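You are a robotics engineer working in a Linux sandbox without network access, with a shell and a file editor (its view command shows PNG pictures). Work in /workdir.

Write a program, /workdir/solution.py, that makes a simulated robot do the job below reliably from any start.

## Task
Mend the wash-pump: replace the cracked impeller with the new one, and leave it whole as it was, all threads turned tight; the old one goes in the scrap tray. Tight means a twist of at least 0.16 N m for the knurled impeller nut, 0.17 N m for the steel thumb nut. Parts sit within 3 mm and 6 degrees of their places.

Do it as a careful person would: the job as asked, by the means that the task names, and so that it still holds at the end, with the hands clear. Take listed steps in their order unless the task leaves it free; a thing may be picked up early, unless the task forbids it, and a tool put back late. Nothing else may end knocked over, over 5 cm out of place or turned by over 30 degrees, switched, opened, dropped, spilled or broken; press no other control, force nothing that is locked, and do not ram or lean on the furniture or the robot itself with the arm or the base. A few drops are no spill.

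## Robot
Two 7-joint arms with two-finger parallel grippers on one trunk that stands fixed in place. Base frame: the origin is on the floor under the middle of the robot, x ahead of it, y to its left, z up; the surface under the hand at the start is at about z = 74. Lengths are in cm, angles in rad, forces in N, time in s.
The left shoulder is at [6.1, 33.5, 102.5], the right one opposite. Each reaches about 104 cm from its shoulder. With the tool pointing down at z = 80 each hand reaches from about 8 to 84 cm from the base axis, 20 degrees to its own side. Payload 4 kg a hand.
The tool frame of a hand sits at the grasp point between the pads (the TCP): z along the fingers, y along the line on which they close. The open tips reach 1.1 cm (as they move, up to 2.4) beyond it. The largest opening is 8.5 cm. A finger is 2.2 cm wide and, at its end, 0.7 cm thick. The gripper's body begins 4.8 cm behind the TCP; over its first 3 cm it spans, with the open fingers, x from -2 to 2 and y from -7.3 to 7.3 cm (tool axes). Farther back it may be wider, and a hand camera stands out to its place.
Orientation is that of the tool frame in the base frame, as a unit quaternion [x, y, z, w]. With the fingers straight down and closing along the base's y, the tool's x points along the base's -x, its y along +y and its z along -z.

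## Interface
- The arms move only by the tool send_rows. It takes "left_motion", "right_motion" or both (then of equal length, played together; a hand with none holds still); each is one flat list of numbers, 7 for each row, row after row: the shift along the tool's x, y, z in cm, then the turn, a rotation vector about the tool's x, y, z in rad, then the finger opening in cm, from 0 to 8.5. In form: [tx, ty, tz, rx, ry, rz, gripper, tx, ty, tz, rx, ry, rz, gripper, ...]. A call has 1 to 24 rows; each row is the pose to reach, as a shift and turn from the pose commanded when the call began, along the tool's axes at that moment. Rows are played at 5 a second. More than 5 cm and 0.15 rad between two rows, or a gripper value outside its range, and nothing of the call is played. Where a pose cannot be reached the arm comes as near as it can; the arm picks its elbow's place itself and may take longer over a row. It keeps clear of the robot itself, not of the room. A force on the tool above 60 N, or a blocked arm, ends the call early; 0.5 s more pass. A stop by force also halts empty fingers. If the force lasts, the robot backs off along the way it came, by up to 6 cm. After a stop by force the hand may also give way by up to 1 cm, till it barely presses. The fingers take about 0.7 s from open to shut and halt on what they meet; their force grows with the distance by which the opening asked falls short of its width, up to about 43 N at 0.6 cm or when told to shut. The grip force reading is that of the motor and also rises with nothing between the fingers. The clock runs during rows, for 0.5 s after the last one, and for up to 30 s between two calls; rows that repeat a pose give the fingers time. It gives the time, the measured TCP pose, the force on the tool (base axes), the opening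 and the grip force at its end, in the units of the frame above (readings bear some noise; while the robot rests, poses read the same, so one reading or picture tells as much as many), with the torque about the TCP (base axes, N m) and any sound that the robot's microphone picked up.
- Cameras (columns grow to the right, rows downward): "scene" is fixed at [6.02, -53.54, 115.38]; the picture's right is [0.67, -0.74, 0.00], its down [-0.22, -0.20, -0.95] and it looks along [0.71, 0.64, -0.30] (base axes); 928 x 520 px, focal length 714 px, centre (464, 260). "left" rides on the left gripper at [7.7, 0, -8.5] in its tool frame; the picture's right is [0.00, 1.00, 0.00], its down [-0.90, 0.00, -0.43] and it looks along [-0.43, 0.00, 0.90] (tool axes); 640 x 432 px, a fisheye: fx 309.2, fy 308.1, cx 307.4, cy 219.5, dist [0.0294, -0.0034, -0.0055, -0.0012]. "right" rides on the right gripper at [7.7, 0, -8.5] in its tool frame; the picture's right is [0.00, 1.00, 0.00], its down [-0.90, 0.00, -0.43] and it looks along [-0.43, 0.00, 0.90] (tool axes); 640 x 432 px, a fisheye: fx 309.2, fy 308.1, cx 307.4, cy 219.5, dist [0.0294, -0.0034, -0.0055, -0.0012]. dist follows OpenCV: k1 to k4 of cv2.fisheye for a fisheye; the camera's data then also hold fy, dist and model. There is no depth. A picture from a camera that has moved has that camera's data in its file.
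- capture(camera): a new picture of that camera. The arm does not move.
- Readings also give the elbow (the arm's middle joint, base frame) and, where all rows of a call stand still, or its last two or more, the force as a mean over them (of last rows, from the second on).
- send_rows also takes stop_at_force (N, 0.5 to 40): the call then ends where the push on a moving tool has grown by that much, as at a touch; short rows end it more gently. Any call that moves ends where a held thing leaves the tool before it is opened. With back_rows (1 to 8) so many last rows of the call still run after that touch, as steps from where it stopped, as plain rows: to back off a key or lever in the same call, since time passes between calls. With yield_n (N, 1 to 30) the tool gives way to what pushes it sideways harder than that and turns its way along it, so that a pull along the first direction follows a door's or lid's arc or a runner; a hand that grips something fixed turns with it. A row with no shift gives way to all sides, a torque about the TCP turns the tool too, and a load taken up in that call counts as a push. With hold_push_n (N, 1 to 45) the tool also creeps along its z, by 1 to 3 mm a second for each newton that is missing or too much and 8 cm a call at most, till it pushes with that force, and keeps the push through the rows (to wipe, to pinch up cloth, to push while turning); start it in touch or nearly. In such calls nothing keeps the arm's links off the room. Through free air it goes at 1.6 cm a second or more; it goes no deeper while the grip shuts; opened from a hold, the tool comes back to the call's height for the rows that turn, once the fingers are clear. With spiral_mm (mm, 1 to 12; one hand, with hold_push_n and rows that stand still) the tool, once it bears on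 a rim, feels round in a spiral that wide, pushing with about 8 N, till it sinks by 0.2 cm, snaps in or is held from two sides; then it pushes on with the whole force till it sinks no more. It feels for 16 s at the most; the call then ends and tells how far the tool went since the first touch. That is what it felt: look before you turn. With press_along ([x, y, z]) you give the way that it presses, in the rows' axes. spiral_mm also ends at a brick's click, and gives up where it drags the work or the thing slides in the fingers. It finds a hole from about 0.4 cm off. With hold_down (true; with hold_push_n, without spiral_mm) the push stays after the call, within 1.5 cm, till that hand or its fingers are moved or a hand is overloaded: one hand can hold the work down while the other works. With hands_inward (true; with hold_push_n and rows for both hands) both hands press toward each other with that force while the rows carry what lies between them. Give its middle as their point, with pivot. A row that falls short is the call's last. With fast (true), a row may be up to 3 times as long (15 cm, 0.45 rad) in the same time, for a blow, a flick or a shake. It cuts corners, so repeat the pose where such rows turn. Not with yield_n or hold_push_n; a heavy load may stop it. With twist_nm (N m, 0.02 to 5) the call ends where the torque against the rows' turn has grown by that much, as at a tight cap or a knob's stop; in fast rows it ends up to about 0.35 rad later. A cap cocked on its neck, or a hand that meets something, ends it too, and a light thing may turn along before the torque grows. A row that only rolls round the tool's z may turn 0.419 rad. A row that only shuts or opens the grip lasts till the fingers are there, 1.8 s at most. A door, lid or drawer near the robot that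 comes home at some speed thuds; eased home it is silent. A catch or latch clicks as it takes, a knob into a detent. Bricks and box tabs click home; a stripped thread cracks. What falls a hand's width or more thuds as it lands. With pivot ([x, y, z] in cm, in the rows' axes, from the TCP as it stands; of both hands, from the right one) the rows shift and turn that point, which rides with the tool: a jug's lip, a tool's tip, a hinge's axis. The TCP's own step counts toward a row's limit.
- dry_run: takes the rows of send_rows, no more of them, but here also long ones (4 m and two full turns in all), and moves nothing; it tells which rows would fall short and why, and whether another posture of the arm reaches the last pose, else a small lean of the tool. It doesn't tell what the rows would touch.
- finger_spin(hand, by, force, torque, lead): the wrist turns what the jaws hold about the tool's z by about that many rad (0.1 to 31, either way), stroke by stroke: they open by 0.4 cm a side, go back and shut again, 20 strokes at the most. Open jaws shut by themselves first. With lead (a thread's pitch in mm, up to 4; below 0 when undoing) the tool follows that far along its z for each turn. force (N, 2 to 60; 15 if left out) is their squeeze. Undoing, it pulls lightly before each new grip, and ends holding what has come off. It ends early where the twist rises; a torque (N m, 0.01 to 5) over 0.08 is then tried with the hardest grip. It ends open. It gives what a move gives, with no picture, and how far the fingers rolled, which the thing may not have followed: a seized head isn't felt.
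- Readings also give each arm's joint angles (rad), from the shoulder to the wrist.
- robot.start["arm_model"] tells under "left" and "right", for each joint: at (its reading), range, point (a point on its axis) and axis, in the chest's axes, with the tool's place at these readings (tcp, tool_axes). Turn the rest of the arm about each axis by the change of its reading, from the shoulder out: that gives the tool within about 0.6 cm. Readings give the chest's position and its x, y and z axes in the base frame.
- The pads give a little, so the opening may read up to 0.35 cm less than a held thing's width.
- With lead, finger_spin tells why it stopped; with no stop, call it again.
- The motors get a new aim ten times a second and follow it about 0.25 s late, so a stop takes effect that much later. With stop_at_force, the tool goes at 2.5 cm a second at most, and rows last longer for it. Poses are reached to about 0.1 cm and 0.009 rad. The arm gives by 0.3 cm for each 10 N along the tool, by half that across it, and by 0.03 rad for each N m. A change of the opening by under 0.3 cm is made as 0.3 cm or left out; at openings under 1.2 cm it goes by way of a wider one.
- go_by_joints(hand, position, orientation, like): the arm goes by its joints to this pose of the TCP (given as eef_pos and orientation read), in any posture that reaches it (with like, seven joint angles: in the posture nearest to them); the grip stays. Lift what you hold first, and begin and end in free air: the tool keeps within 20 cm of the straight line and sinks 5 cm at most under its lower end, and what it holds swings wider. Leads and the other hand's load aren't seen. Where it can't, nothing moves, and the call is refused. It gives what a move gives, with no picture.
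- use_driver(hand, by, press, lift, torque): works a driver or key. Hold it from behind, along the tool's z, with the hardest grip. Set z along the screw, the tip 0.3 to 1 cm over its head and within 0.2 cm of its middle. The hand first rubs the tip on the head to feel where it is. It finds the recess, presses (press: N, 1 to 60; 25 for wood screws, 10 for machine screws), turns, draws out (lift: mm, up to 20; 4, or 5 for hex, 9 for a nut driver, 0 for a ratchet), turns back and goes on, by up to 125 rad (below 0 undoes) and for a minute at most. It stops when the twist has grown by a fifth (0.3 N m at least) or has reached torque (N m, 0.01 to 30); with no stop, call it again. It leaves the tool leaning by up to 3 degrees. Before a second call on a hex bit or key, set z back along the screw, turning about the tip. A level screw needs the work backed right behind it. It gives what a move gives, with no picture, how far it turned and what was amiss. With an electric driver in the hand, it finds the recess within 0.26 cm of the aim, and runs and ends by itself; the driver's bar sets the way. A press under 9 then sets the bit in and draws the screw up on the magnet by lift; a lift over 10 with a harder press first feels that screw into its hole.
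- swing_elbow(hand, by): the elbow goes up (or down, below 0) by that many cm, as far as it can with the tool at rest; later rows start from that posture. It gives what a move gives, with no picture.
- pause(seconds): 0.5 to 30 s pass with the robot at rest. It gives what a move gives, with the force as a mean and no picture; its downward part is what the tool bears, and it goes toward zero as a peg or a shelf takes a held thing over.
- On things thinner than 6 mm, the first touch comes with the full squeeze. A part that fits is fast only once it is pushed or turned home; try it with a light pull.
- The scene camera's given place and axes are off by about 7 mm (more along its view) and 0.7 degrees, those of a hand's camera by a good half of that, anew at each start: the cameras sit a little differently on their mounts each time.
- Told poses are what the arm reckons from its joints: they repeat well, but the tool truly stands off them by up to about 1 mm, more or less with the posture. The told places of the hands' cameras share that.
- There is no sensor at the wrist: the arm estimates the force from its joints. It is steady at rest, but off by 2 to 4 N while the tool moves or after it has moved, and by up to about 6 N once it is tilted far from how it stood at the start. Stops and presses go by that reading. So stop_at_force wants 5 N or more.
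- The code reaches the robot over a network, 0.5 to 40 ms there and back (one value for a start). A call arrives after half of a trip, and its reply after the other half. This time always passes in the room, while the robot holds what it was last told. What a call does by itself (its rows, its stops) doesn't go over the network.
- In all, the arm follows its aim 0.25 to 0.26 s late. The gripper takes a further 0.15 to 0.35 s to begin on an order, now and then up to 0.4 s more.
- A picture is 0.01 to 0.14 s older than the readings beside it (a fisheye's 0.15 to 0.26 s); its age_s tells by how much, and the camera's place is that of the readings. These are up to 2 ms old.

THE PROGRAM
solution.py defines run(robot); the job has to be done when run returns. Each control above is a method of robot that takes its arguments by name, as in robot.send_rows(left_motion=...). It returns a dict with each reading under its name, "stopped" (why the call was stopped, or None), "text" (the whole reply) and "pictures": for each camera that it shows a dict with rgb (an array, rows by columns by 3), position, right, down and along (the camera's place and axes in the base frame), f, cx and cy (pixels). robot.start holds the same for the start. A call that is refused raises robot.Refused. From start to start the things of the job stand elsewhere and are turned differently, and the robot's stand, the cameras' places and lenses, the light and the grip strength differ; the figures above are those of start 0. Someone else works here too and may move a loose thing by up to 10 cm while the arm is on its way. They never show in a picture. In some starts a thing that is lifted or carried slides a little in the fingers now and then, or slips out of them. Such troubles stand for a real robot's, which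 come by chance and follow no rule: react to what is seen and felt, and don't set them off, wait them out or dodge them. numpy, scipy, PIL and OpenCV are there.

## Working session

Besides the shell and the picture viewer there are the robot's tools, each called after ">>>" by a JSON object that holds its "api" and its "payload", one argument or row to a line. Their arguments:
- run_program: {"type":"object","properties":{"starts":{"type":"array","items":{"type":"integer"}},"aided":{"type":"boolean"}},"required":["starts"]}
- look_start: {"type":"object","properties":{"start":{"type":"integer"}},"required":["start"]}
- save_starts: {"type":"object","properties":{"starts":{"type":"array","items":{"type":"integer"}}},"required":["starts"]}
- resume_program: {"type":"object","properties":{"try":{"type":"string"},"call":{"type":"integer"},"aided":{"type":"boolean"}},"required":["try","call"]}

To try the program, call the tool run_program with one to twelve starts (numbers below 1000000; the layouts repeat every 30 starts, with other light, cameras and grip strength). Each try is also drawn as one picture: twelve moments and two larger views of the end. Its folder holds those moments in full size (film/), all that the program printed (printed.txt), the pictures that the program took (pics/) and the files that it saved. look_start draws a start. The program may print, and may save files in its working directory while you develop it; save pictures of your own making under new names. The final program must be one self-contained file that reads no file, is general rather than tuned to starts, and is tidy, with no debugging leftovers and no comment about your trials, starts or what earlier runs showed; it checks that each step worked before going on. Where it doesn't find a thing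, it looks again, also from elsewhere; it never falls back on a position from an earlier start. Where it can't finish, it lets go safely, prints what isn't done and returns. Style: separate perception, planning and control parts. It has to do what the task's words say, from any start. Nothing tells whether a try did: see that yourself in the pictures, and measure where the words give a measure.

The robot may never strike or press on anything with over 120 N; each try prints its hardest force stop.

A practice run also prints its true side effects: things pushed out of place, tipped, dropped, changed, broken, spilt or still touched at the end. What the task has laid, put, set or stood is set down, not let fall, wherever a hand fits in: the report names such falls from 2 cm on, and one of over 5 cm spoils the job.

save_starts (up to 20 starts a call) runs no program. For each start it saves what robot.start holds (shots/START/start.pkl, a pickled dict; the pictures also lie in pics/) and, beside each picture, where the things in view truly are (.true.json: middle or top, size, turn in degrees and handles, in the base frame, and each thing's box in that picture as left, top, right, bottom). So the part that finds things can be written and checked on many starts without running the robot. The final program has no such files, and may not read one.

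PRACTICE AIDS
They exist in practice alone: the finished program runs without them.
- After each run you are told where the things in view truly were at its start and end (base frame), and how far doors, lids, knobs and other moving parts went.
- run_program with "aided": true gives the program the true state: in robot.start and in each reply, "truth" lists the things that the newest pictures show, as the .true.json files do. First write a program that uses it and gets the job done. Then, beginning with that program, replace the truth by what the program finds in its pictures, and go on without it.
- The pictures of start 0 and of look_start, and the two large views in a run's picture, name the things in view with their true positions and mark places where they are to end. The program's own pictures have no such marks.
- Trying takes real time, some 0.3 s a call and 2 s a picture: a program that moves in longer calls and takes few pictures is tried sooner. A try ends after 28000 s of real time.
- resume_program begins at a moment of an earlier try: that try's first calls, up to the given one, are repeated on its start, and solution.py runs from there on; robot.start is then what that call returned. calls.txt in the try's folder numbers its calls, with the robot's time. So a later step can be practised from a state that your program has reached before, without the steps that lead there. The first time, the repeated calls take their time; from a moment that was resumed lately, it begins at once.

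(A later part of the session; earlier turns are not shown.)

```bash
cd /workdir && cat src/p6_control.py src/p7_scout.py
```

```text
# ----------------------------------------------------------------------------
# Control: moving an arm, and handling a part with it
# ----------------------------------------------------------------------------

HARD_SQUEEZE = 1.2
REST_PLACE = np.array([46.0, -32.0, TABLE + 38])


class Arm:
    """Moves one hand and reads its senses."""

    ROWS = 20
    ROW_ROLL = 0.415

    def __init__(self, robot, side):
        self.robot = robot
        self.side = side
        self.reading = robot.start
        self.asked_opening = WIDE_OPEN
        self.mount = Mount()

    def _read(self, name):
        return self.reading[f"{self.side}_{name}"]

    @property
    def position(self):
        return np.array(self._read("eef_pos"), float)

    @property
    def pose(self):
        return Pose(self.position, Rotation.from_quat(self._read("orientation")).as_matrix())

    @property
    def stance(self):
        """The yaw counts whole turns, which the wrist's roll joint tells."""
        axes = self.pose.axes
        lean = np.cross(-UP, axes[:, 2])
        lean *= math.acos(min(1.0, -axes[2, 2])) / max(np.linalg.norm(lean), 1e-9)
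        twist, bend, roll = self._read("joint angles")[4:]
        roughly = roll + twist * math.cos(bend) - 2.7
        return Stance(roughly + wrap(bearing(-rotation(-lean) @ axes[:, 0]) - roughly), lean)

    @property
    def wrist_flipped(self):
        twist, bend = self._read("joint angles")[4:6]
        return bend < 0 and abs(twist) > math.pi / 2

    @property
    def opening(self):
        return self._read("opening")

    @property
    def weight(self):
        """The downward force on the tool."""
        return -self._read("wrist_force")[2]

    @property
    def twist(self):
        """The torque on the tool about the vertical."""
        return self._read("moment")[2]

    def _play(self, steps, opening=None, touch=None):
        """Plays (shift, turn) steps in the tool's axes. Tells whether a touch of that force ended them."""
        if opening is not None:
            self.asked_opening = opening
        rows = [float(value) for shift, turn in steps for value in (*shift, *turn, self.asked_opening)]
        options = {"stop_at_force": touch} if touch else {}
        self.reading = self.robot.send_rows(**{f"{self.side}_motion": rows}, **options)
        if self.reading["stopped"] and not touch:
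            raise Mishap(self.reading["stopped"])
        return bool(self.reading["stopped"])

    def follow(self, way, opening=None):
        """Goes through free air by way of these poses, one row for each."""
        for done in range(0, len(way), self.ROWS):
            steps = [pose.within(self.pose) for pose in way[done:done + self.ROWS]]
            self._play([(step.origin, rotation_vector(step.axes)) for step in steps], opening)

    def move(self, point, stance, opening=None, step=4.0):
        """Goes straight to a pose through free air."""
        here, first = self.position, self.stance
        count = math.ceil(max(np.linalg.norm(point - here) / step, first.turn_to(stance) / ROW_TURN, 1))
        self.follow([Pose(here + (point - here) * share, first.toward(stance, share).axes)
                     for share in np.arange(1, count + 1) / count], opening)

    def settle(self, point, stance, opening=None, within=0.06):
        """Goes to a pose and corrects what is left over."""
        for _ in range(4):
            there = np.linalg.norm(point - self.position) < within and abs(stance.yaw - self.stance.yaw) < within / 4
            if there and opening in (None, self.asked_opening):
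                return
            self.move(point, stance, opening)
        if np.linalg.norm(point - self.position) > within + 0.2:
            raise Mishap("the arm does not get there")

    def shift(self, vector, step=2.0, touch=None):
        """Shifts the hand from where it was last sent. Tells whether it touched something on the way."""
        count = math.ceil(max(np.linalg.norm(vector) / step, 1))
        for done in range(0, count, self.ROWS):
            stride = vector @ self.pose.axes / count
            if self._play([(stride * (row + 1), np.zeros(3)) for row in range(min(count - done, self.ROWS))],
                          touch=touch):
                return True
        return False

    def grip(self, opening):
        self._play([(np.zeros(3), np.zeros(3))], opening)

    def roll(self, angle, press=0.0):
        """Turns the hand clockwise about its own axis, after a small advance. Returns how far it turned."""
        before = self.stance.yaw
        count = math.ceil(max(abs(angle) / self.ROW_ROLL, 1))
        self._play([(UP * press, UP * angle * row / count) for row in range(0 if press else 1, count + 1)])
        return before - self.stance.yaw

    def swing_elbow(self, by):
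        self.reading = self.robot.swing_elbow(hand=self.side, by=by)

    def unwind(self, point, roll):
        """Goes by its joints to a point high up, with the elbow on top and the wrist rolled from its middle."""
        self.move(at_height(self.position, point[2]), self.stance)
        orientation = Rotation.from_matrix(Stance(middle_yaw(point) + roll).axes).as_quat()
        self.reading = self.robot.go_by_joints(
            hand=self.side, position=point.tolist(), orientation=orientation.tolist(),
            like=[bearing(point - SHOULDER), 0.3, 0.0, 1.4, 0.0, 1.45, roll])

    def look(self):
        self.reading = self.robot.pause(seconds=0.5)
        return View(self.robot.capture(camera=self.side)["pictures"][self.side], self.opening, self.mount)


class Hand:
    """The working arm among the things on the bench, and what it holds."""

    TOUCH = 6.0

    def __init__(self, arm, bench):
        self.arm = arm
        self.bench = bench
        self.part = None
        self.grip = None            # the held part's pose in the tool's frame
        self.free_height = None     # of the TCP just before the fingers closed

    @property
    def load(self):
        """The held part's pose."""
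        return self.arm.pose.carrying(self.grip)

    @property
    def holding(self):
        return self.part is not None and -0.38 < self.arm.opening - self.part.kind.width < 0.25

    def check_hold(self):
        if self.part is not None and not self.holding:
            raise Mishap("it is not in the fingers")

    def travel(self, point, stance, opening=None):
        """Goes to a pose over the top of whatever stands on the way, and turns only where there is room."""
        arm, bench = self.arm, self.bench
        if arm.wrist_flipped:
            arm.unwind(REST_PLACE, 0.0)
        if flat_distance(arm.position, point) > 1.0 or abs(stance.yaw - arm.stance.yaw) > 0.1:
            hang = self.part.kind.grip if self.part else FINGERTIP
            level = bench.highest_along(arm.position, point, HAND_RADIUS) + hang + 1.5
            start, end = (at_height(place, max(level, place[2])) for place in (arm.position, point))
            first = arm.stance
            for place in (start, drawn_in(start, bench.room_to_turn)):
                if np.linalg.norm(place - arm.position) > 0.4:
                    arm.move(drawn_in(place, first.reaches), first)
            arm.move(drawn_in(drawn_in(end, bench.room_to_turn), stance.reaches), stance, opening)
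            if flat_distance(drawn_in(end, stance.reaches), arm.position) > 1.0:
                arm.move(drawn_in(end, stance.reaches), stance)
        arm.settle(point, stance, opening, within=0.3)
        self.check_hold()

    def stance_for(self, place):
        """The present stance, turned about the vertical so as to put the held part down at this place."""
        now = self.arm.stance
        stances = [now.turned(angle) for angle in np.arange(-21, 22) * math.pi / 12]
        return self.bench.leaving_stance(self.part.kind, self.grip, stances, place, now.yaw)

    def bring(self, foot, stance):
        """Carries the held part, slowly and low, till its foot is at this point."""
        arm, point = self.arm, foot - stance.axes @ self.grip.origin
        if flat_distance(arm.position, point) > 1.0:
            arm.follow(self.bench.carry_way(self.part.kind, self.grip, (arm.position, point), (arm.stance, stance)))
        arm.settle(point, stance)
        self.check_hold()

    def descend_on(self, part, pose, stance):
        """From above, slips the open fingers over the part."""
        arm, point = self.arm, grasp_point(pose, part.kind, stance)
        arm.settle(at_height(point, arm.position[2]), stance, part.kind.gap)
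        if arm.shift(point - arm.position, step=0.4, touch=10.0) or arm.position[2] > point[2] + 0.2:
            part.blocked.append(stance.yaw)
            raise Mishap("the fingers met something on their way down")
        arm.settle(point, stance)

    def close_on(self, part, pose, squeeze=None):
        self.free_height = self.arm.position[2]
        self.part, self.grip = part, pose.within(self.arm.pose)
        self.grip.origin[1] = 0.0
        self.arm.grip(part.kind.width - (squeeze or part.kind.squeeze))
        self.check_hold()

    def let_go(self):
        gap = self.part.kind.gap if self.part else self.arm.asked_opening
        self.part = None
        self.arm.grip(gap)

    def back_off(self):
        self.let_go()
        self.arm.move(drawn_in(self.arm.position + UP * HOVER, self.arm.stance.reaches), self.arm.stance)

    def lift(self, height):
        """Draws the held part straight up. If it sticks, it is lowered again."""
        start = self.arm.position
        stuck = self.arm.shift(UP * height, step=0.3, touch=14.0)
        self.check_hold()
        if stuck:
            self.arm.shift(at_height(self.arm.position, start[2]) - self.arm.position, step=0.2, touch=self.TOUCH)
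            raise Mishap("it sticks")

    def heave(self, height):
        """Raises the heavy thing in the fingers till its foot is at that height."""
        for _ in range(4):
            self.arm.shift(UP * min(height - self.load.origin[2] + 0.3, 2.0), step=0.35)
            self.check_hold()
            if self.load.origin[2] > height - 0.2:
                return
        raise Mishap("it does not come up")

    def unburden(self):
        """Lowers the heavy thing in the fingers till the table bears it."""
        if self.arm.weight > 9.0:
            self.arm.shift(-UP * max(self.load.origin[2] - TABLE - 0.3, 0.3), step=0.3, touch=20.0)
        for _ in range(10):
            if self.arm.weight < 9.0:
                return
            self.arm.shift(-UP * 0.35)

    def lower_onto(self, height):
        """Lowers the held part till it touches. Returns how far above that height its lowest point stays."""
        kind = self.part.kind

        def gap():
            return self.load.origin[2] - kind.radius * math.sin(self.load.tilt) - height

        for _ in range(2):
            self.arm.shift(-UP * max(gap() + 0.55, 0.3), step=0.25, touch=self.TOUCH)
            self.check_hold()
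            if gap() < 0.2:
                break
        return gap()

    def turn_nut(self, way):
        """One stroke of the wrist with the nut in the fingers. Tells whether the hand kept to the nut's axis."""
        nut = self.part
        axis = self.bench.seat_of(nut).origin
        angle = self.arm.stance.yaw - stroke_start(axis, -way).yaw
        nut.turns -= self.arm.roll(angle, press=0.1 if way > 0 else 0.0) / (2 * math.pi)
        self.check_hold()
        return flat_distance(self.arm.position, axis) < 0.22

    def wind_back(self, nut, way):
        """With open fingers round the nut, gets ready for the next stroke."""
        seat = self.bench.seat_of(nut)
        stance = stroke_start(seat.origin, way)
        self.arm.roll(self.arm.stance.yaw - stance.yaw)
        self.arm.settle(grasp_point(seat, nut.kind, stance), stance)

    def pulls_free(self):
        """Whether the held nut follows a light pull."""
        self.arm.shift(UP * 0.38)
        if self.arm.position[2] > self.free_height + 0.23:
            return True
        self.arm.shift(-UP * 0.38)
        return False

    def feel_twist(self):
        """Turns clockwise in small steps. Returns the torque after each, and whether it pried the jaws wider."""
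        twists, openings = [], [self.arm.opening]
        for _ in range(13):
            self.arm.roll(0.1)
            twists.append(self.arm.twist)
            openings.append(self.arm.opening)
        return np.array(twists), np.diff(openings) > 0.01

    def measure_twist(self, nut):
        """Turns a seated nut till the pads slip on it. Returns the twist it bears while they climb its knurls."""
        seat = self.bench.seat_of(nut)
        stance = Stance(middle_yaw(seat.origin) + 0.6)
        readings = []
        for gripping in (False, True):
            self.arm.roll(self.arm.stance.yaw - stance.yaw)
            self.arm.settle(grasp_point(seat, nut.kind, stance), stance)
            if gripping:
                self.close_on(nut, seat, HARD_SQUEEZE)
            readings.append(self.feel_twist())
        self.let_go()
        (idle, _), (twists, climbing) = readings
        return np.mean(twists[climbing] if climbing.sum() > 2 else twists) - idle[1:].mean()


# ----------------------------------------------------------------------------
# Looking: taking the camera to where it shows what is needed
# ----------------------------------------------------------------------------

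# Places high over the table (x, y), each with the wrist's roll from its middle.
STATIONS = [(56, -32, 2.7), (56, -2, 2.4), (58, 8, 0.7), (62, -18, 1.1), (62, -8, -0.6), (64, -38, -0.2)]


class Scout:
    """Keeps the bench's knowledge up to date with the hand camera."""

    def __init__(self, hand):
        self.hand = hand
        self.arm = hand.arm
        self.bench = hand.bench
        self.views = []             # the latest ones from round the pump

    def look_from(self, point, roll):
        point = drawn_in(point, lambda place: Stance(0.0).reaches(place) and self.bench.room_to_turn(place))
        self.hand.travel(point, Stance(middle_yaw(point) + roll), None if self.hand.part else WIDE_OPEN)
        return self.arm.look()

    def overviews(self):
        for x, y, roll in STATIONS:
            yield self.look_from(np.array([x, y, TABLE + 32]), roll)

    def look_round(self, centre):
        """Four views of a place, from all sides."""
        point = drawn_in(at_height(centre, TABLE + 23), lambda place: flat_distance(place, SHOULDER) < 65)
        rolls = np.array([2.3, 0.8, -0.7, -2.2]) * (1 if self.arm.stance.yaw > middle_yaw(point) else -1)
        return [self.look_from(point - UP * 0.7 * index, roll) for index, roll in enumerate(rolls)]

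    def seek_pump(self):
        """Finds the pump roughly, from high up. Returns the views that it took."""
        bench, views, pose = self.bench, [], None
        for view in self.overviews():
            views.append(view)
            pose = pose or find_pump(view, bench.pump_shape(), self.arm.position + [10, 0, 0], 24, bench.cover.fitted)
            if pose is not None and len(views) > 1:
                bench.pump = resting(pose)
                return views
        raise Failure("the pump is not to be seen")

    def study_pump(self):
        """Finds the pump exactly, and with it how the camera sits on the hand."""
        bench = self.bench
        for _ in range(4):
            centre = bench.pump.origin
            self.views = self.look_round(centre)
            if not self.fit_pump():
                self.seek_pump()
            elif flat_distance(bench.pump.origin, centre) < 3.0:
                return
        raise Failure("the pump cannot be made out")

    def fit_pump(self):
        bench, mount = self.bench, self.arm.mount
        shape, known = bench.pump_shape(), mount.error
        sightings = (find_pump(view, shape, bench.pump.origin, 14, bench.cover.fitted) for view in self.views)
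        for guess in filter(None, chain([bench.pump], sightings)):
            pose, score = calibrate_on(self.views, shape, guess)
            if score > PUMP_KEPT:
                bench.pump = pose
                return True
            mount.error = known
        return False

    def survey(self):
        """Finds the pump, the tray and the free table top."""
        bench = self.bench
        views = self.seek_pump()
        self.study_pump()
        views += self.views
        self.seek_tray(views)
        bench.table = TableMap(views, bench.pump.origin, [(bench.pump.origin, 13.0), (bench.tray.origin, 10.0)])
        self.views = views

    def seek_tray(self, views):
        for view in chain(views, self.overviews()):
            pose = find_tray(view)
            if pose is not None:
                self.bench.tray = pose
                return
        raise Failure("the scrap tray is not to be seen")

    def track_tray(self):
        """Updates the tray's pose from where the hand is. Tells whether it stood about where it was thought to."""
        bench, view = self.bench, self.arm.look()
        pose, score = fit_shape([view], tray_shape(), bench.tray, TURNING, reaches=(12, 8, 5, 3, 2))
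        if score < TRAY_KEPT:
            self.seek_tray([view])
            return False
        moved = flat_distance(pose.origin, bench.tray.origin)
        bench.tray = pose
        return moved < 1.0

    def sees_in_tray(self, part):
        fits = spot_part(self.arm.look(), part.kind, part.pose, 4.0, lambda _, place: self.bench.in_tray(place))
        return any(score > SEAT_SURE for _, score in fits)

    def track_pump(self, view):
        """Updates the pump's pose from a close view. Tells whether it stood about where it was thought to."""
        bench, hand = self.bench, self.hand
        shape = bench.pump_shape()
        if hand.part is not None:
            held = hand.load.within(bench.pump)
            shape.add(hand.part.kind.shape, held.origin, held.yaw, edges=False)
        pose, score = fit_shape([view], shape, bench.pump, TURNING)
        if score < PUMP_KEPT:
            self.study_pump()
            return False
        moved = flat_distance(pose.origin, bench.pump.origin)
        bench.pump = pose
        return moved < 0.5

    def hover_at_seat(self, part, choose_stance):
        """Brings the open hand over a part on the pump. Returns the stance that it has there."""
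        for _ in range(4):
            seat = self.bench.seat_of(part)
            stance = choose_stance(seat)
            self.hand.travel(grasp_point(seat, part.kind, stance) + UP * HOVER, stance, part.kind.gap)
            if self.track_pump(self.arm.look()):
                return stance
        raise Mishap("the pump is not where it was")

    def sees_standing(self, part):
        """Updates a loose part's pose from where the hand is. Tells whether it stands where it was thought to."""
        pose, score = fit_part([self.arm.look()], part.kind, part.pose)
        if score < PART_KEPT:
            self.search(part, part.pose)
            return False
        moved = flat_distance(pose.origin, part.pose.origin)
        part.pose = pose
        return moved < 0.6

    def hover_over(self, part, berth):
        """Brings the open hand over a loose part. Returns the stance that it has there."""
        for _ in range(4):
            stance = self.bench.taking_stance(part, self.arm.stance.yaw, berth)
            self.hand.travel(grasp_point(part.pose, part.kind, stance) + UP * HOVER, stance, part.kind.gap)
            if self.sees_standing(part):
                return stance
            if part.fitted:
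                break
        raise Mishap("it is not where it was")

    def sees_slide(self, view):
        """Whether the view shows the held part off its place in the fingers."""
        kind, expected = self.hand.part.kind, self.hand.load
        pose, score = fit_part([view], kind, expected)
        off = flat_distance(pose.origin, expected.origin) > 0.2 or abs(wrap(pose.yaw - expected.yaw)) > 0.025
        return off and score > PART_SURE

    def sees_on_pump(self, part, views):
        seat = self.bench.seat_of(part)
        pose, score = fit_shape(views, part.kind.shape, seat, ON_SEAT, reaches=(3, 2, 2))
        return score > SEAT_SURE and np.linalg.norm(pose.origin - seat.origin) < 0.3

    def confirm_on_pump(self, part):
        view = self.arm.look()
        if not (self.track_pump(view) and self.sees_on_pump(part, [view])):
            self.search(part, self.bench.seat_of(part))
            if not part.seated:
                raise Mishap("it is not on its seat")

    def find_loose(self, part, views, last, radius, lies, floors=(0.0,)):
        """Tells whether the views show the part in one of these lies, on a floor at one of these heights."""
        finds = [(*find_part(views, kind, Pose.upright(at_height(last.origin, TABLE + floor), last.yaw), radius,
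                             partial(self.bench.could_stand, part)), kind) for kind, floor in product(lies, floors)]
        part.pose, _, part.kind = max(finds, key=lambda find: find[1])
        return part.pose is not None

    def search(self, part, last):
        """Finds a part that is not at its last pose: back on its seat, close by, or anywhere on the table."""
        bench = self.bench
        part.pose, part.fitted, part.kind = None, False, part.lies[0]
        if flat_distance(last.origin, bench.pump.origin) < PUMP_RADIUS:
            self.study_pump()
            for part.turns in (part.turns, THREAD_TURNS, THREAD_TURNS / 2, 0.0):
                if self.sees_on_pump(part, self.views):
                    part.fitted = True
                    return
        if self.find_loose(part, self.look_round(last.origin), last, 18.0, part.lies):
            return
        self.study_pump()
        if self.find_loose(part, self.views, bench.pump, PUMP_RADIUS, part.lies, (0.0, PLATE_TOP, FLANGE_TOP)):
            return
        if not self.find_loose(part, list(self.overviews()), last, 45.0, part.lies):
            raise Failure(f"the {part.name} is not to be found")

    def check_round(self, centre):
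        """Makes sure of the loose parts near a place, and searches for those that are not where they were."""
        bench, views = self.bench, self.look_round(centre)
        for part in bench.loose(but=bench.old_impeller):
            if flat_distance(part.pose.origin, centre) < part.kind.radius + 13.0:
                seeing = witnesses(views, part.pose.origin, partial(bench.could_stand, part))
                if seeing and fit_part(seeing, part.kind, part.pose)[1] < PART_KEPT:
                    self.search(part, part.pose)

    def find_new_impeller(self):
        """It may stay unseen as long as the pump is not level, for then it can lie under it."""
        spare, pump = self.bench.new_impeller, self.bench.pump
        if not self.find_loose(spare, self.views, pump, 34.0, spare.lies) and pump.level:
            if not self.find_loose(spare, list(self.overviews()), pump, 45.0, spare.lies):
                raise Failure("the new impeller is not to be seen")
```

```bash
cd /workdir && cat src/p8_job.py; cat dev/trace.py dev/q_slip.py dev/slips.py
```

```text
# ----------------------------------------------------------------------------
# The job
# ----------------------------------------------------------------------------

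ATTEMPTS = 6
MOST_STROKES = 13
ELBOW_DROP = 12.0
IDLE_PLACE = np.array([42.0, 36.0, TABLE + 38])
FEELING = [np.zeros(3)] + [0.13 * heading(angle) for angle in np.radians([0, 180, 90, 270])]


class Mechanic:
    """Takes the pump apart, changes the impeller and puts the pump together again."""

    def __init__(self, robot):
        self.bench = Bench()
        self.idle_arm = Arm(robot, "left")
        self.arm = Arm(robot, "right")
        self.hand = Hand(self.arm, self.bench)
        self.scout = Scout(self.hand)
        self.whole_pump = Part(PUMP, np.zeros(3), fitted=False)
        self.home = None            # where the pump stood at first

    def steps(self):
        bench = self.bench
        inner = [bench.new_impeller, bench.collar, bench.impeller_nut, bench.ring, bench.cover]
        return [("look over the table", self.look_over_table, None),
                ("make room for the work", self.make_room, self.whole_pump),
                *((f"take off the {part.name}", self.take_off, part) for part in bench.kept),
                ("put the cracked impeller in the scrap tray", self.scrap, bench.old_impeller),
                *((f"fit the {part.name}", self.fit, part) for part in inner + bench.thumb_nuts),
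                ("put the pump back in its place", self.put_pump_back, self.whole_pump),
                ("look over the finished pump", self.inspect, None)]

    def persist(self, action, part):
        """Does one step, and after a mishap does it again."""
        for attempt in range(ATTEMPTS):
            try:
                if attempt:
                    self.recover(part)
                return action(part) if part else action()
            except Mishap as mishap:
                reason = f"{part.name}: {mishap}" if part else str(mishap)
                print(f"Trying again ({reason}).")
        raise Failure(reason)

    def recover(self, part):
        """Gets the part out of the hand and finds out where it is."""
        hand = self.hand
        if part is self.whole_pump and hand.part in (None, part):
            if hand.holding:
                hand.unburden()
            hand.back_off()
            self.scout.study_pump()
            return
        held, site = hand.part, self.arm.position
        if hand.holding and not held.fitted:
            self.put_down(held, self.bench.berth_for(held))
        else:
            last = hand.load if held else None
            hand.back_off()
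            if held is not None:
                self.scout.search(held, last)
        self.scout.check_round(site)

    # The pump as a whole

    def look_over_table(self):
        idle = self.idle_arm
        idle.move(IDLE_PLACE, Stance(idle.stance.yaw + wrap(-0.5 - idle.stance.yaw)))
        self.arm.unwind(REST_PLACE, 2.6)
        self.scout.survey()
        self.home = self.bench.pump

    def make_room(self, pump):
        """Sets the pump level and within easy reach, with the new impeller clear of it and a berth for each part."""
        bench, spare = self.bench, self.bench.new_impeller
        for moves in range(5):
            self.scout.find_new_impeller()
            if bench.pump_stands_well():
                bench.berths = bench.lay_out(bench.pump)
                return
            if moves > 1 and not bench.pump.level:
                break
            place = bench.choose_work_place()
            if place is None and not bench.pump.level:
                place = bench.choose_side_place()
            if place is not None:
                self.carry_pump(pump, place)
                continue
            berth = bench.choose_spare_berth() if bench.pump.level else None
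            if berth is None:
                break
            self.take(spare, berth)
            self.put_down(spare, berth)
            self.scout.study_pump()
        self.put_pump_back(pump)
        raise Failure("there is no room to work" if bench.pump.level else "something is stuck under the pump")

    def carry_pump(self, pump, place):
        """Lifts the pump by its inlet pipe, with the elbow swung out to spare the shoulder, and sets it down."""
        bench, hand, arm = self.bench, self.hand, self.arm
        stance = bench.pump_stance(place)
        upright = Stance(stance.yaw).toward(stance, 0.4 / stance.slant)
        hand.travel(grasp_point(bench.pump, PUMP, stance) + UP * HOVER, upright, PUMP.gap)
        if not self.scout.track_pump(arm.look()):
            raise Mishap("it is not where it was")
        start = bench.pump
        arm.swing_elbow(-ELBOW_DROP)
        arm.move(grasp_point(start, PUMP, stance) + UP * HOVER, stance)
        hand.descend_on(pump, start, stance)
        hand.close_on(pump, Pose.upright(start.to_world(UP * PIPE_TOP) - UP * PIPE_TOP, start.yaw))
        under = bench.highest_along(start.origin, place, PUMP_RADIUS + 0.5, pump=False)
        hand.heave(max(under, TABLE if start.level else TABLE + IMPELLER.height) + 1.0)
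        turn = np.clip(wrap(self.home.yaw - start.yaw), -0.2, 0.2)
        arm.move(arm.position + at_height(place - hand.load.origin, 0.0), arm.stance.turned(turn), step=1.2)
        bench.pump = Pose.upright(place, start.yaw + turn)
        hand.unburden()
        hand.back_off()
        arm.move(arm.position, upright.turned(turn))
        arm.swing_elbow(3 * ELBOW_DROP)
        self.scout.study_pump()

    def put_pump_back(self, pump):
        home = at_height(self.home.to_world(UP * 6.0), TABLE)
        for _ in range(3):
            now = self.bench.pump
            if flat_distance(now.origin, home) < 2.5 and abs(wrap(now.yaw - self.home.yaw)) < 0.3:
                return
            self.carry_pump(pump, home)
        raise Failure("the pump does not stay in its place")

    def inspect(self):
        self.scout.study_pump()
        for part in [self.bench.cover, *self.bench.thumb_nuts]:
            if not self.scout.sees_on_pump(part, self.scout.views):
                raise Failure(f"the {part.name} is not seen on its seat")

    # Single parts

    def take(self, part, berth=None):
        """Gets the part into the hand, clear of the pump or the table and turned as the berth needs it."""
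        bench, hand, arm = self.bench, self.hand, self.arm
        if part.fitted and part.kind.lead:
            self.unscrew(part)
            if berth is not None:
                arm.roll(arm.stance.yaw - hand.stance_for(berth).yaw)
        elif part.fitted:
            stance = self.scout.hover_at_seat(part, lambda _: bench.taking_stance(part, arm.stance.yaw, berth))
            hand.descend_on(part, bench.seat_of(part), stance)
            hand.close_on(part, bench.seat_of(part))
        else:
            stance = self.scout.hover_over(part, berth)
            hand.descend_on(part, part.pose, stance)
            hand.close_on(part, part.pose)
        self.lift_off(part)

    def lift_off(self, part):
        self.hand.lift(TABLE + PIN_TOP + 0.7 - self.hand.load.origin[2] if part.fitted else 0.9)
        part.fitted, part.pose, part.blocked = False, None, []

    def put_down(self, part, place):
        hand = self.hand
        hand.bring(place + UP * CRUISE, hand.stance_for(place))
        if hand.lower_onto(TABLE) > 0.8:
            self.arm.shift(UP * HOVER)
            self.bench.spoilt.append((place, part.kind.radius + 4.0))
            raise Mishap("something lies on its berth")
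        part.pose = Pose.upright(at_height(hand.load.origin, TABLE), hand.load.yaw)
        hand.back_off()
        self.scout.sees_standing(part)

    def tip_over(self, part):
        """Swings the hand up till it is nearly level and lets the held part topple, to stand it upright."""
        hand, arm = self.hand, self.arm
        place, level = self.bench.tipping_place(part)
        hand.bring(place + UP * CRUISE, Stance(level.yaw))
        arm.move(place + UP * (TIPPING_HEIGHT + 3.0), level)
        arm.shift(-UP * (arm.position[2] - TABLE - TIPPING_HEIGHT), step=0.25, touch=10.0)
        hand.back_off()
        arm.move(arm.position, Stance(arm.stance.yaw))
        self.scout.search(part, Pose.upright(place))

    def take_upright(self, part):
        """Gets a loose part into the hand so that it hangs straight."""
        for _ in range(ATTEMPTS):
            self.take(part)
            if not part.upright:
                self.tip_over(part)
            elif self.arm.stance.slant > 0.05 and part.kind is not IMPELLER:
                self.bench.spoilt.append((self.hand.load.origin, 3.0))
                self.put_down(part, self.bench.berth_for(part))
            else:
                return
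        raise Failure(f"the {part.name} cannot be stood upright")

    def take_off(self, part):
        if part.fitted or flat_distance(part.pose.origin, self.bench.pump.origin) < PUMP_RADIUS:
            berth = self.bench.berth_for(part)
            self.take(part, berth)
            self.put_down(part, berth)

    def scrap(self, part):
        bench, hand = self.bench, self.hand
        if part.pose is not None and bench.in_tray(part.pose.origin):
            return
        self.take(part)
        for _ in range(3):
            spot, stance = bench.scrap_stance(hand.grip, self.arm.stance.yaw)
            hand.bring(spot + UP * HOVER, stance)
            if self.scout.track_tray():
                break
        else:
            raise Mishap("the tray is not where it was")
        if hand.lower_onto(TABLE + TRAY_FLOOR) > 1.0:
            self.arm.shift(UP * HOVER)
            raise Mishap("it does not get down into the tray")
        part.pose = Pose.upright(at_height(hand.load.origin, TABLE + TRAY_FLOOR))
        hand.back_off()
        if not self.scout.sees_in_tray(part):
            self.scout.search(part, part.pose)
            raise Mishap("it is not seen in the tray")

    def fit(self, part):
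        if not part.fitted:
            self.take_upright(part)
            self.set_on_pump(part)
        if part.kind.lead:
            self.screw_down(part)
        self.hand.back_off()
        self.scout.confirm_on_pump(part)

    def set_on_pump(self, part):
        """Lowers the held part onto its seat, or a nut onto the start of its thread."""
        bench, hand = self.bench, self.hand
        part.turns = THREAD_TURNS
        for _ in range(3):
            stance = bench.fitting_stance(part, hand.load, self.arm.stance)
            hand.bring(at_height(bench.seat_of(part).origin, TABLE + PIN_TOP + 0.8), stance)
            view = self.arm.look()
            if self.scout.sees_slide(view):
                raise Mishap("it has slid in the fingers")
            if self.scout.track_pump(view):
                break
        else:
            raise Mishap("the pump is not where it was")
        seat = bench.seat_of(part).origin
        stance = bench.fitting_stance(part, hand.load, self.arm.stance)
        for offset in FEELING:
            hand.bring(at_height(seat + offset, TABLE + PIN_TOP + 0.4), stance)
            if hand.lower_onto(seat[2]) < 0.2:
                part.fitted = True
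                return
            self.arm.shift(UP * (TABLE + PIN_TOP + 0.4 - hand.load.origin[2]), step=0.5)
        raise Mishap("it does not go on")

    # Nuts

    def reach_round(self, nut, way):
        stance = self.scout.hover_at_seat(nut, lambda seat: stroke_start(seat.origin, way))
        self.hand.descend_on(nut, self.bench.seat_of(nut), stance)

    def regrip(self, nut, way, centred):
        """Gets ready for another stroke, with a new look if the hand was off the nut's axis."""
        if centred:
            self.hand.let_go()
            self.hand.wind_back(nut, way)
        else:
            self.hand.back_off()
            self.reach_round(nut, way)

    def unscrew(self, nut):
        hand = self.hand
        self.reach_round(nut, -1)
        for stroke in range(MOST_STROKES):
            hand.close_on(nut, self.bench.seat_of(nut), None if stroke else HARD_SQUEEZE)
            centred = hand.turn_nut(-1)
            if nut.turns > THREAD_TURNS + 0.05 and hand.pulls_free():
                return
            self.regrip(nut, -1, centred)
        hand.back_off()
        self.scout.search(nut, self.bench.seat_of(nut))
        raise Mishap("it does not come off its thread")

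    def screw_down(self, nut):
        """Runs the nut down its thread, then turns on with a hard grip till the pads slip on it."""
        hand = self.hand
        if hand.part is None:
            self.reach_round(nut, 1)
        for _ in range(MOST_STROKES):
            if hand.part is None:
                hand.close_on(nut, self.bench.seat_of(nut), HARD_SQUEEZE if nut.turns < 0.2 else None)
            before = nut.turns
            centred = hand.turn_nut(1)
            if before > THREAD_TURNS - 2 >= nut.turns and hand.pulls_free():
                nut.turns = THREAD_TURNS
                self.lift_off(nut)
                raise Mishap("it does not take its thread")
            if nut.turns < -1.3:
                hand.let_go()
                twist = hand.measure_twist(nut)
                print(f"The {nut.name} takes a twist of {twist:.2f} N m.")
                if twist > nut.kind.tight + 0.03:
                    nut.turns = 0.0
                    return
            self.regrip(nut, 1, centred)
        raise Failure(f"the {nut.name} does not get tight")

    def withdraw(self):
        """Sets down what is still held and takes the hand out of the way."""
        if self.hand.part is not None:
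            self.recover(self.hand.part)
        self.hand.travel(REST_PLACE, Stance(-1.0))


def run(robot):
    mechanic = Mechanic(robot)
    steps = mechanic.steps()
    try:
        while steps:
            mechanic.persist(*steps[0][1:])
            steps.pop(0)
        print("The pump is mended.")
    except (Failure, robot.Refused) as reason:
        print(f"Stopped: {reason}.")
        print("Not done:", "; ".join(name for name, _, _ in steps) + ".")
    try:
        mechanic.withdraw()
    except (Mishap, Failure, robot.Refused) as reason:
        print(f"The hand could not be taken clear: {reason}.")


# ---- development only ----
import os, pickle, time, json, functools
_T0 = time.time(); _S = {'calls': 0, 'truth': {}, 't': 0.0, 'pics': 0}
_f = open('trace.txt', 'w'); _r = open('rows.txt', 'w')
def log(*a):
    print('%4d %6.1f' % (_S['calls'], _S['t']), *a, file=_f, flush=True)
def _r2(v, n=2): return '[' + ' '.join('%.*f' % (n, x) for x in v) + ']'
class _Robot:
    def __init__(s, robot): s._r = robot; s.start = robot.start; s.Refused = robot.Refused
    def __getattr__(s, name):
        def call(**k):
            if _S['t'] > _CONF.get('tmax', 2700) or time.time() - _T0 > _CONF.get('rmax', 7500): raise TimeoutError('dev limit')
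            r = getattr(s._r, name)(**k); _S['calls'] += 1
            if name == 'capture':
                _S['pics'] += 1
                log('  pic', _S['pics'])
                if 'truth' in r: _S['truth'] = r['truth']
                return r
            _S['t'] = r['t']; m = k.get('right_motion', [])
            if 'truth' in r: _S['truth'] = r['truth']
            print(_S['calls'], r['t'], name, len(m) // 7, _r2(m[-7:]), k.get('stop_at_force', ''), 'p', r['right_eef_pos'], 'F', r['right_wrist_force'], 'M', r['right_moment'], 'op', r['right_opening'], r['right_grip_force'], 'q', _r2(r['right_joint angles']).replace(' ', ','), (r['stopped'] or '')[:70], ' '.join(l for l in r['text'].split('\n') if 'sound' in l or 'heard' in l or 'short' in l)[:150], file=_r, flush=True)
            return r
        return call
_NAMES = {'steel thumb nut': 'steel thumb nut', 'cover': 'pump cover', 'pump': 'wash pump motor'}
def _true(part, near):
    name = part.name if 'impeller' in part.name else _NAMES.get(part.kind.name, part.kind.name)
    c = [t for t in _S['truth'] if t.get('name') == name and 'centre' in t]
    if not c: return ''
    t = min(c, key=lambda t: flat_distance(t['centre'], near))
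    return 'true %s %d/%d' % (t['centre'], t.get('yaw', 0), t.get('tilt', 0))
def _fmt(x):
    if isinstance(x, Part): return x.name
    if isinstance(x, Pose): return 'P%s %.1f/%.1f' % (_r2(x.origin), math.degrees(x.yaw), math.degrees(x.tilt))
    if isinstance(x, Stance): return 'S(%.2f %.2f)' % (x.yaw, x.slant)
    if isinstance(x, np.ndarray): return _r2(x.ravel()[:6])
    if isinstance(x, (float, np.floating)): return '%.3f' % x
    if isinstance(x, tuple): return ' '.join(map(_fmt, x))
    if isinstance(x, (View, list, dict)) or callable(x): return ''
    return str(x)
def _hook(cls, name, extra=None):
    f = getattr(cls, name)
    def g(self, *a, **k):
        part = self.part if isinstance(self, Hand) else None
        try: out = f(self, *a, **k)
        except Exception as e:
            log('!', name, _fmt(a), repr(e)[:150]); raise
        log(name, _fmt(a), '->', _fmt(out), extra(self, part, *a) if extra else '')
        return out
    setattr(cls, name, g)
def _hand(h, part, *a):
    part = h.part or part or next((x for x in a if isinstance(x, Part)), None); r = h.arm.reading
    return 'p%s F%s op %s %s %s' % (r['right_eef_pos'], r['right_wrist_force'], r['right_opening'], r['right_grip_force'], ('turns %.2f ' % part.turns if part.kind.lead else '') + _true(part, h.arm.position) if part else '')
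for _n in ('close_on', 'heave', 'unburden', 'lift', 'lower_onto', 'turn_nut', 'pulls_free', 'measure_twist', 'back_off'): _hook(Hand, _n, _hand)
for _n in ('study_pump', 'track_pump'): _hook(Scout, _n, lambda s, *a: _fmt(s.bench.pump) + ' ' + _true(Part(PUMP, [0, 0, 0]), s.bench.pump.origin) + (' mount ' + _r2(s.arm.mount.error, 3) if len(a) == 1 else ''))
for _n in ('sees_standing', 'search', 'sees_on_pump', 'find_loose'): _hook(Scout, _n, lambda s, _, part, *a: _fmt(part.pose) + ' lie %d ' % part.lies.index(part.kind) + _true(part, s.arm.position))
for _n in ('seek_tray', 'track_tray'): _hook(Scout, _n, lambda s, *a: _fmt(s.bench.tray))
for _n in ('check_round', 'sees_slide', 'sees_in_tray', 'hover_over', 'hover_at_seat'): _hook(Scout, _n)
for _n in ('swing_elbow', 'unwind'): _hook(Arm, _n, lambda a, *k: '%s %s' % (a.reading['right_elbow'], a.reading['right_joint angles']))
for _n in ('carry_pump', 'tip_over', 'put_down', 'recover'): _hook(Mechanic, _n)
for _n in ('fitting_stance', 'tipping_place', 'pump_stance', 'scrap_stance'): _hook(Bench, _n)
_fit = fit_shape
def fit_shape(views, shape, pose, freedom, *a, **k):
    out = _fit(views, shape, pose, freedom, *a, **k)
    import sys
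    who = sys._getframe(1).f_code.co_name
    if who not in ('<listcomp>', 'best_fit', 'calibrate_on', 'find_part', 'fit_part'):
        log('  fit', who, 'score %.2f' % out[1], 'moved', _r2(out[0].origin - pose.origin), '%.1f' % math.degrees(wrap(out[0].yaw - pose.yaw)))
    return out
_cal = calibrate_on
def calibrate_on(*a):
    out = _cal(*a); log('  calibrate', _fmt(out)); return out
_print = print
def _pose(p): return None if p is None else (p.origin, p.axes)
def _unpose(p): return None if p is None else Pose(*p)
def _save(m, index):
    b = m.bench
    pickle.dump(dict(index=index, mount=m.arm.mount.error, asked=m.arm.asked_opening, pump=_pose(b.pump), tray=_pose(b.tray), home=_pose(m.home), table=b.table and vars(b.table),
                     parts=[(p.fitted, p.turns, _pose(p.pose), b.berths.get(p)) for p in b.parts], calls=_S['calls']), open('state_%02d.pkl' % index, 'wb'))
def _load(m, path):
    d = pickle.load(open(path, 'rb')); b = m.bench
    m.arm.mount.error = d['mount']; m.arm.asked_opening = d['asked']; b.pump = _unpose(d['pump']); b.tray = _unpose(d['tray']); m.home = _unpose(d['home'])
    b.table = TableMap.__new__(TableMap); vars(b.table).update(d['table'])
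    for p, (fitted, turns, pose, berth) in zip(b.parts, d['parts']):
        p.fitted, p.turns, p.pose = fitted, turns, _unpose(pose)
        if berth is not None: b.berths[p] = berth
    _S['calls'] = d['calls']
    return d['index']
_CONF = json.loads('@CONF@')
_steps = Mechanic.steps
def _dev_steps(m):
    if _CONF.get('probe'): exec(open(_CONF['probe']).read(), globals())
    steps = _steps(m); first = 0
    if _CONF.get('state') and m.arm.reading['t'] > 1: first = _load(m, _CONF['state'])
    m._index = first; m._names = [s[0] for s in steps]
    return steps[first:_CONF.get('last', 99) + 1]
Mechanic.steps = _dev_steps
_persist = Mechanic.persist
def _dev_persist(m, action, part):
    _save(m, m._index); log('== STEP', m._index, m._names[m._index], '(%d s)' % (time.time() - _T0)); m._index += 1
    return _persist(m, action, part)
Mechanic.persist = _dev_persist
_run = run
def run(robot):
    _S['truth'] = robot.start.get('truth', [])
    try: _run(_Robot(robot))
    except TimeoutError: print('DEV LIMIT')
    finally: log('== END (%d s)' % (time.time() - _T0))
_fp = fit_part
def fit_part(views, kind, pose):
    out = _fp(views, kind, pose)
    import sys
    who = sys._getframe(1).f_code.co_name
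    if who != 'find_part': log('  fit', who, 'score %.2f' % out[1], 'moved', _r2(out[0].origin - pose.origin), '%.1f' % math.degrees(wrap(out[0].yaw - pose.yaw)))
    return out
_fpart = find_part
def find_part(views, kind, last, *a):
    out = _fpart(views, kind, last, *a)
    if out[0] is not None: log('  found', 'h%.1f' % kind.height, kind.leans[0], _fmt(out))
    return out
import random
_follow = Arm.follow; _bring = Hand.bring
def _slip_bring(self, foot, stance):
    arm, point = self.arm, foot - stance.axes @ self.grip.origin
    rng = _S.setdefault('rng', random.Random(int(1000 * abs(self.bench.tray.origin[0])) + _CONF.get('seed', 0)))
    key = (self.part.name, _S.get('step'))
    chance = _CONF['chance'].get(self.part.kind.name, _CONF['chance'].get('else', 0))
    if flat_distance(arm.position, point) > 5.0 and key not in _S.setdefault('dropped', set()):
        _S['dropped'].add(key)
        if rng.random() < chance:
            way = self.bench.carry_way(self.part.kind, self.grip, (arm.position, point), (arm.stance, stance))
            high = [k for k, p in enumerate(way) if p.carrying(self.grip).origin[2] > TABLE + 5]
            k = rng.choice(high) + 1
            arm.follow(way[:k]); load = self.load
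            asked = arm.asked_opening
            arm.grip(self.part.kind.width + 1.0); arm.grip(asked)
            own = self.bench.pump.to_own(load.origin)
            log('DROPPED', self.part.name, 'r %.1f z %.1f' % (math.hypot(*own[:2]), own[2]), _true(self.part, arm.position))
            raise Mishap('probe drop')
    return _bring(self, foot, stance)
Hand.bring = _slip_bring
_p2 = Mechanic.persist
def _persist2(m, action, part):
    _S['step'] = m._index
    return _p2(m, action, part)
Mechanic.persist = _persist2
import sys,re,glob,math
for r in sys.argv[1:]:
    L=open(r+'/trace.txt').read().split('\n'); pump=None; out=[]
    for i,l in enumerate(L):
        g=re.search(r'_pump .*true \[(.*?)\]',l)
        if g: pump=[float(x) for x in g.group(1).split(',')]
        def rel(l):
            g=re.search(r'true \[(.*?)\] (\S+)/(\S+)',l)
            if not g: return '?'
            c=[float(x) for x in g.group(1).split(',')]; return 'r%.1f z%.1f t%s'%(math.hypot(c[0]-pump[0],c[1]-pump[1]),c[2]-74,g.group(3))
        if 'DROPPED' in l: out.append('\n  %s %s => %s:'%(l.split()[0],l[l.index('DROPPED')+8:].split('true')[0],rel(l)))
        elif out and ' search ' in l and '!' not in l: out.append('found(%s)'%('seat' if 'None None' in l else 'lie'+l.split(' lie ')[1][0]))
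        elif out and ' tip_over ' in l and '!' not in l: out.append('tip')
    P=[l.strip() for l in open(r+'/printed.txt') if 'probe drop' not in l and 'twist' not in l and 'Not done' not in l]
    print(r[5:],*out); print('   ',' '.join(p.replace('Trying again ','') for i,p in enumerate(P) if p not in P[:i])[:420])
```

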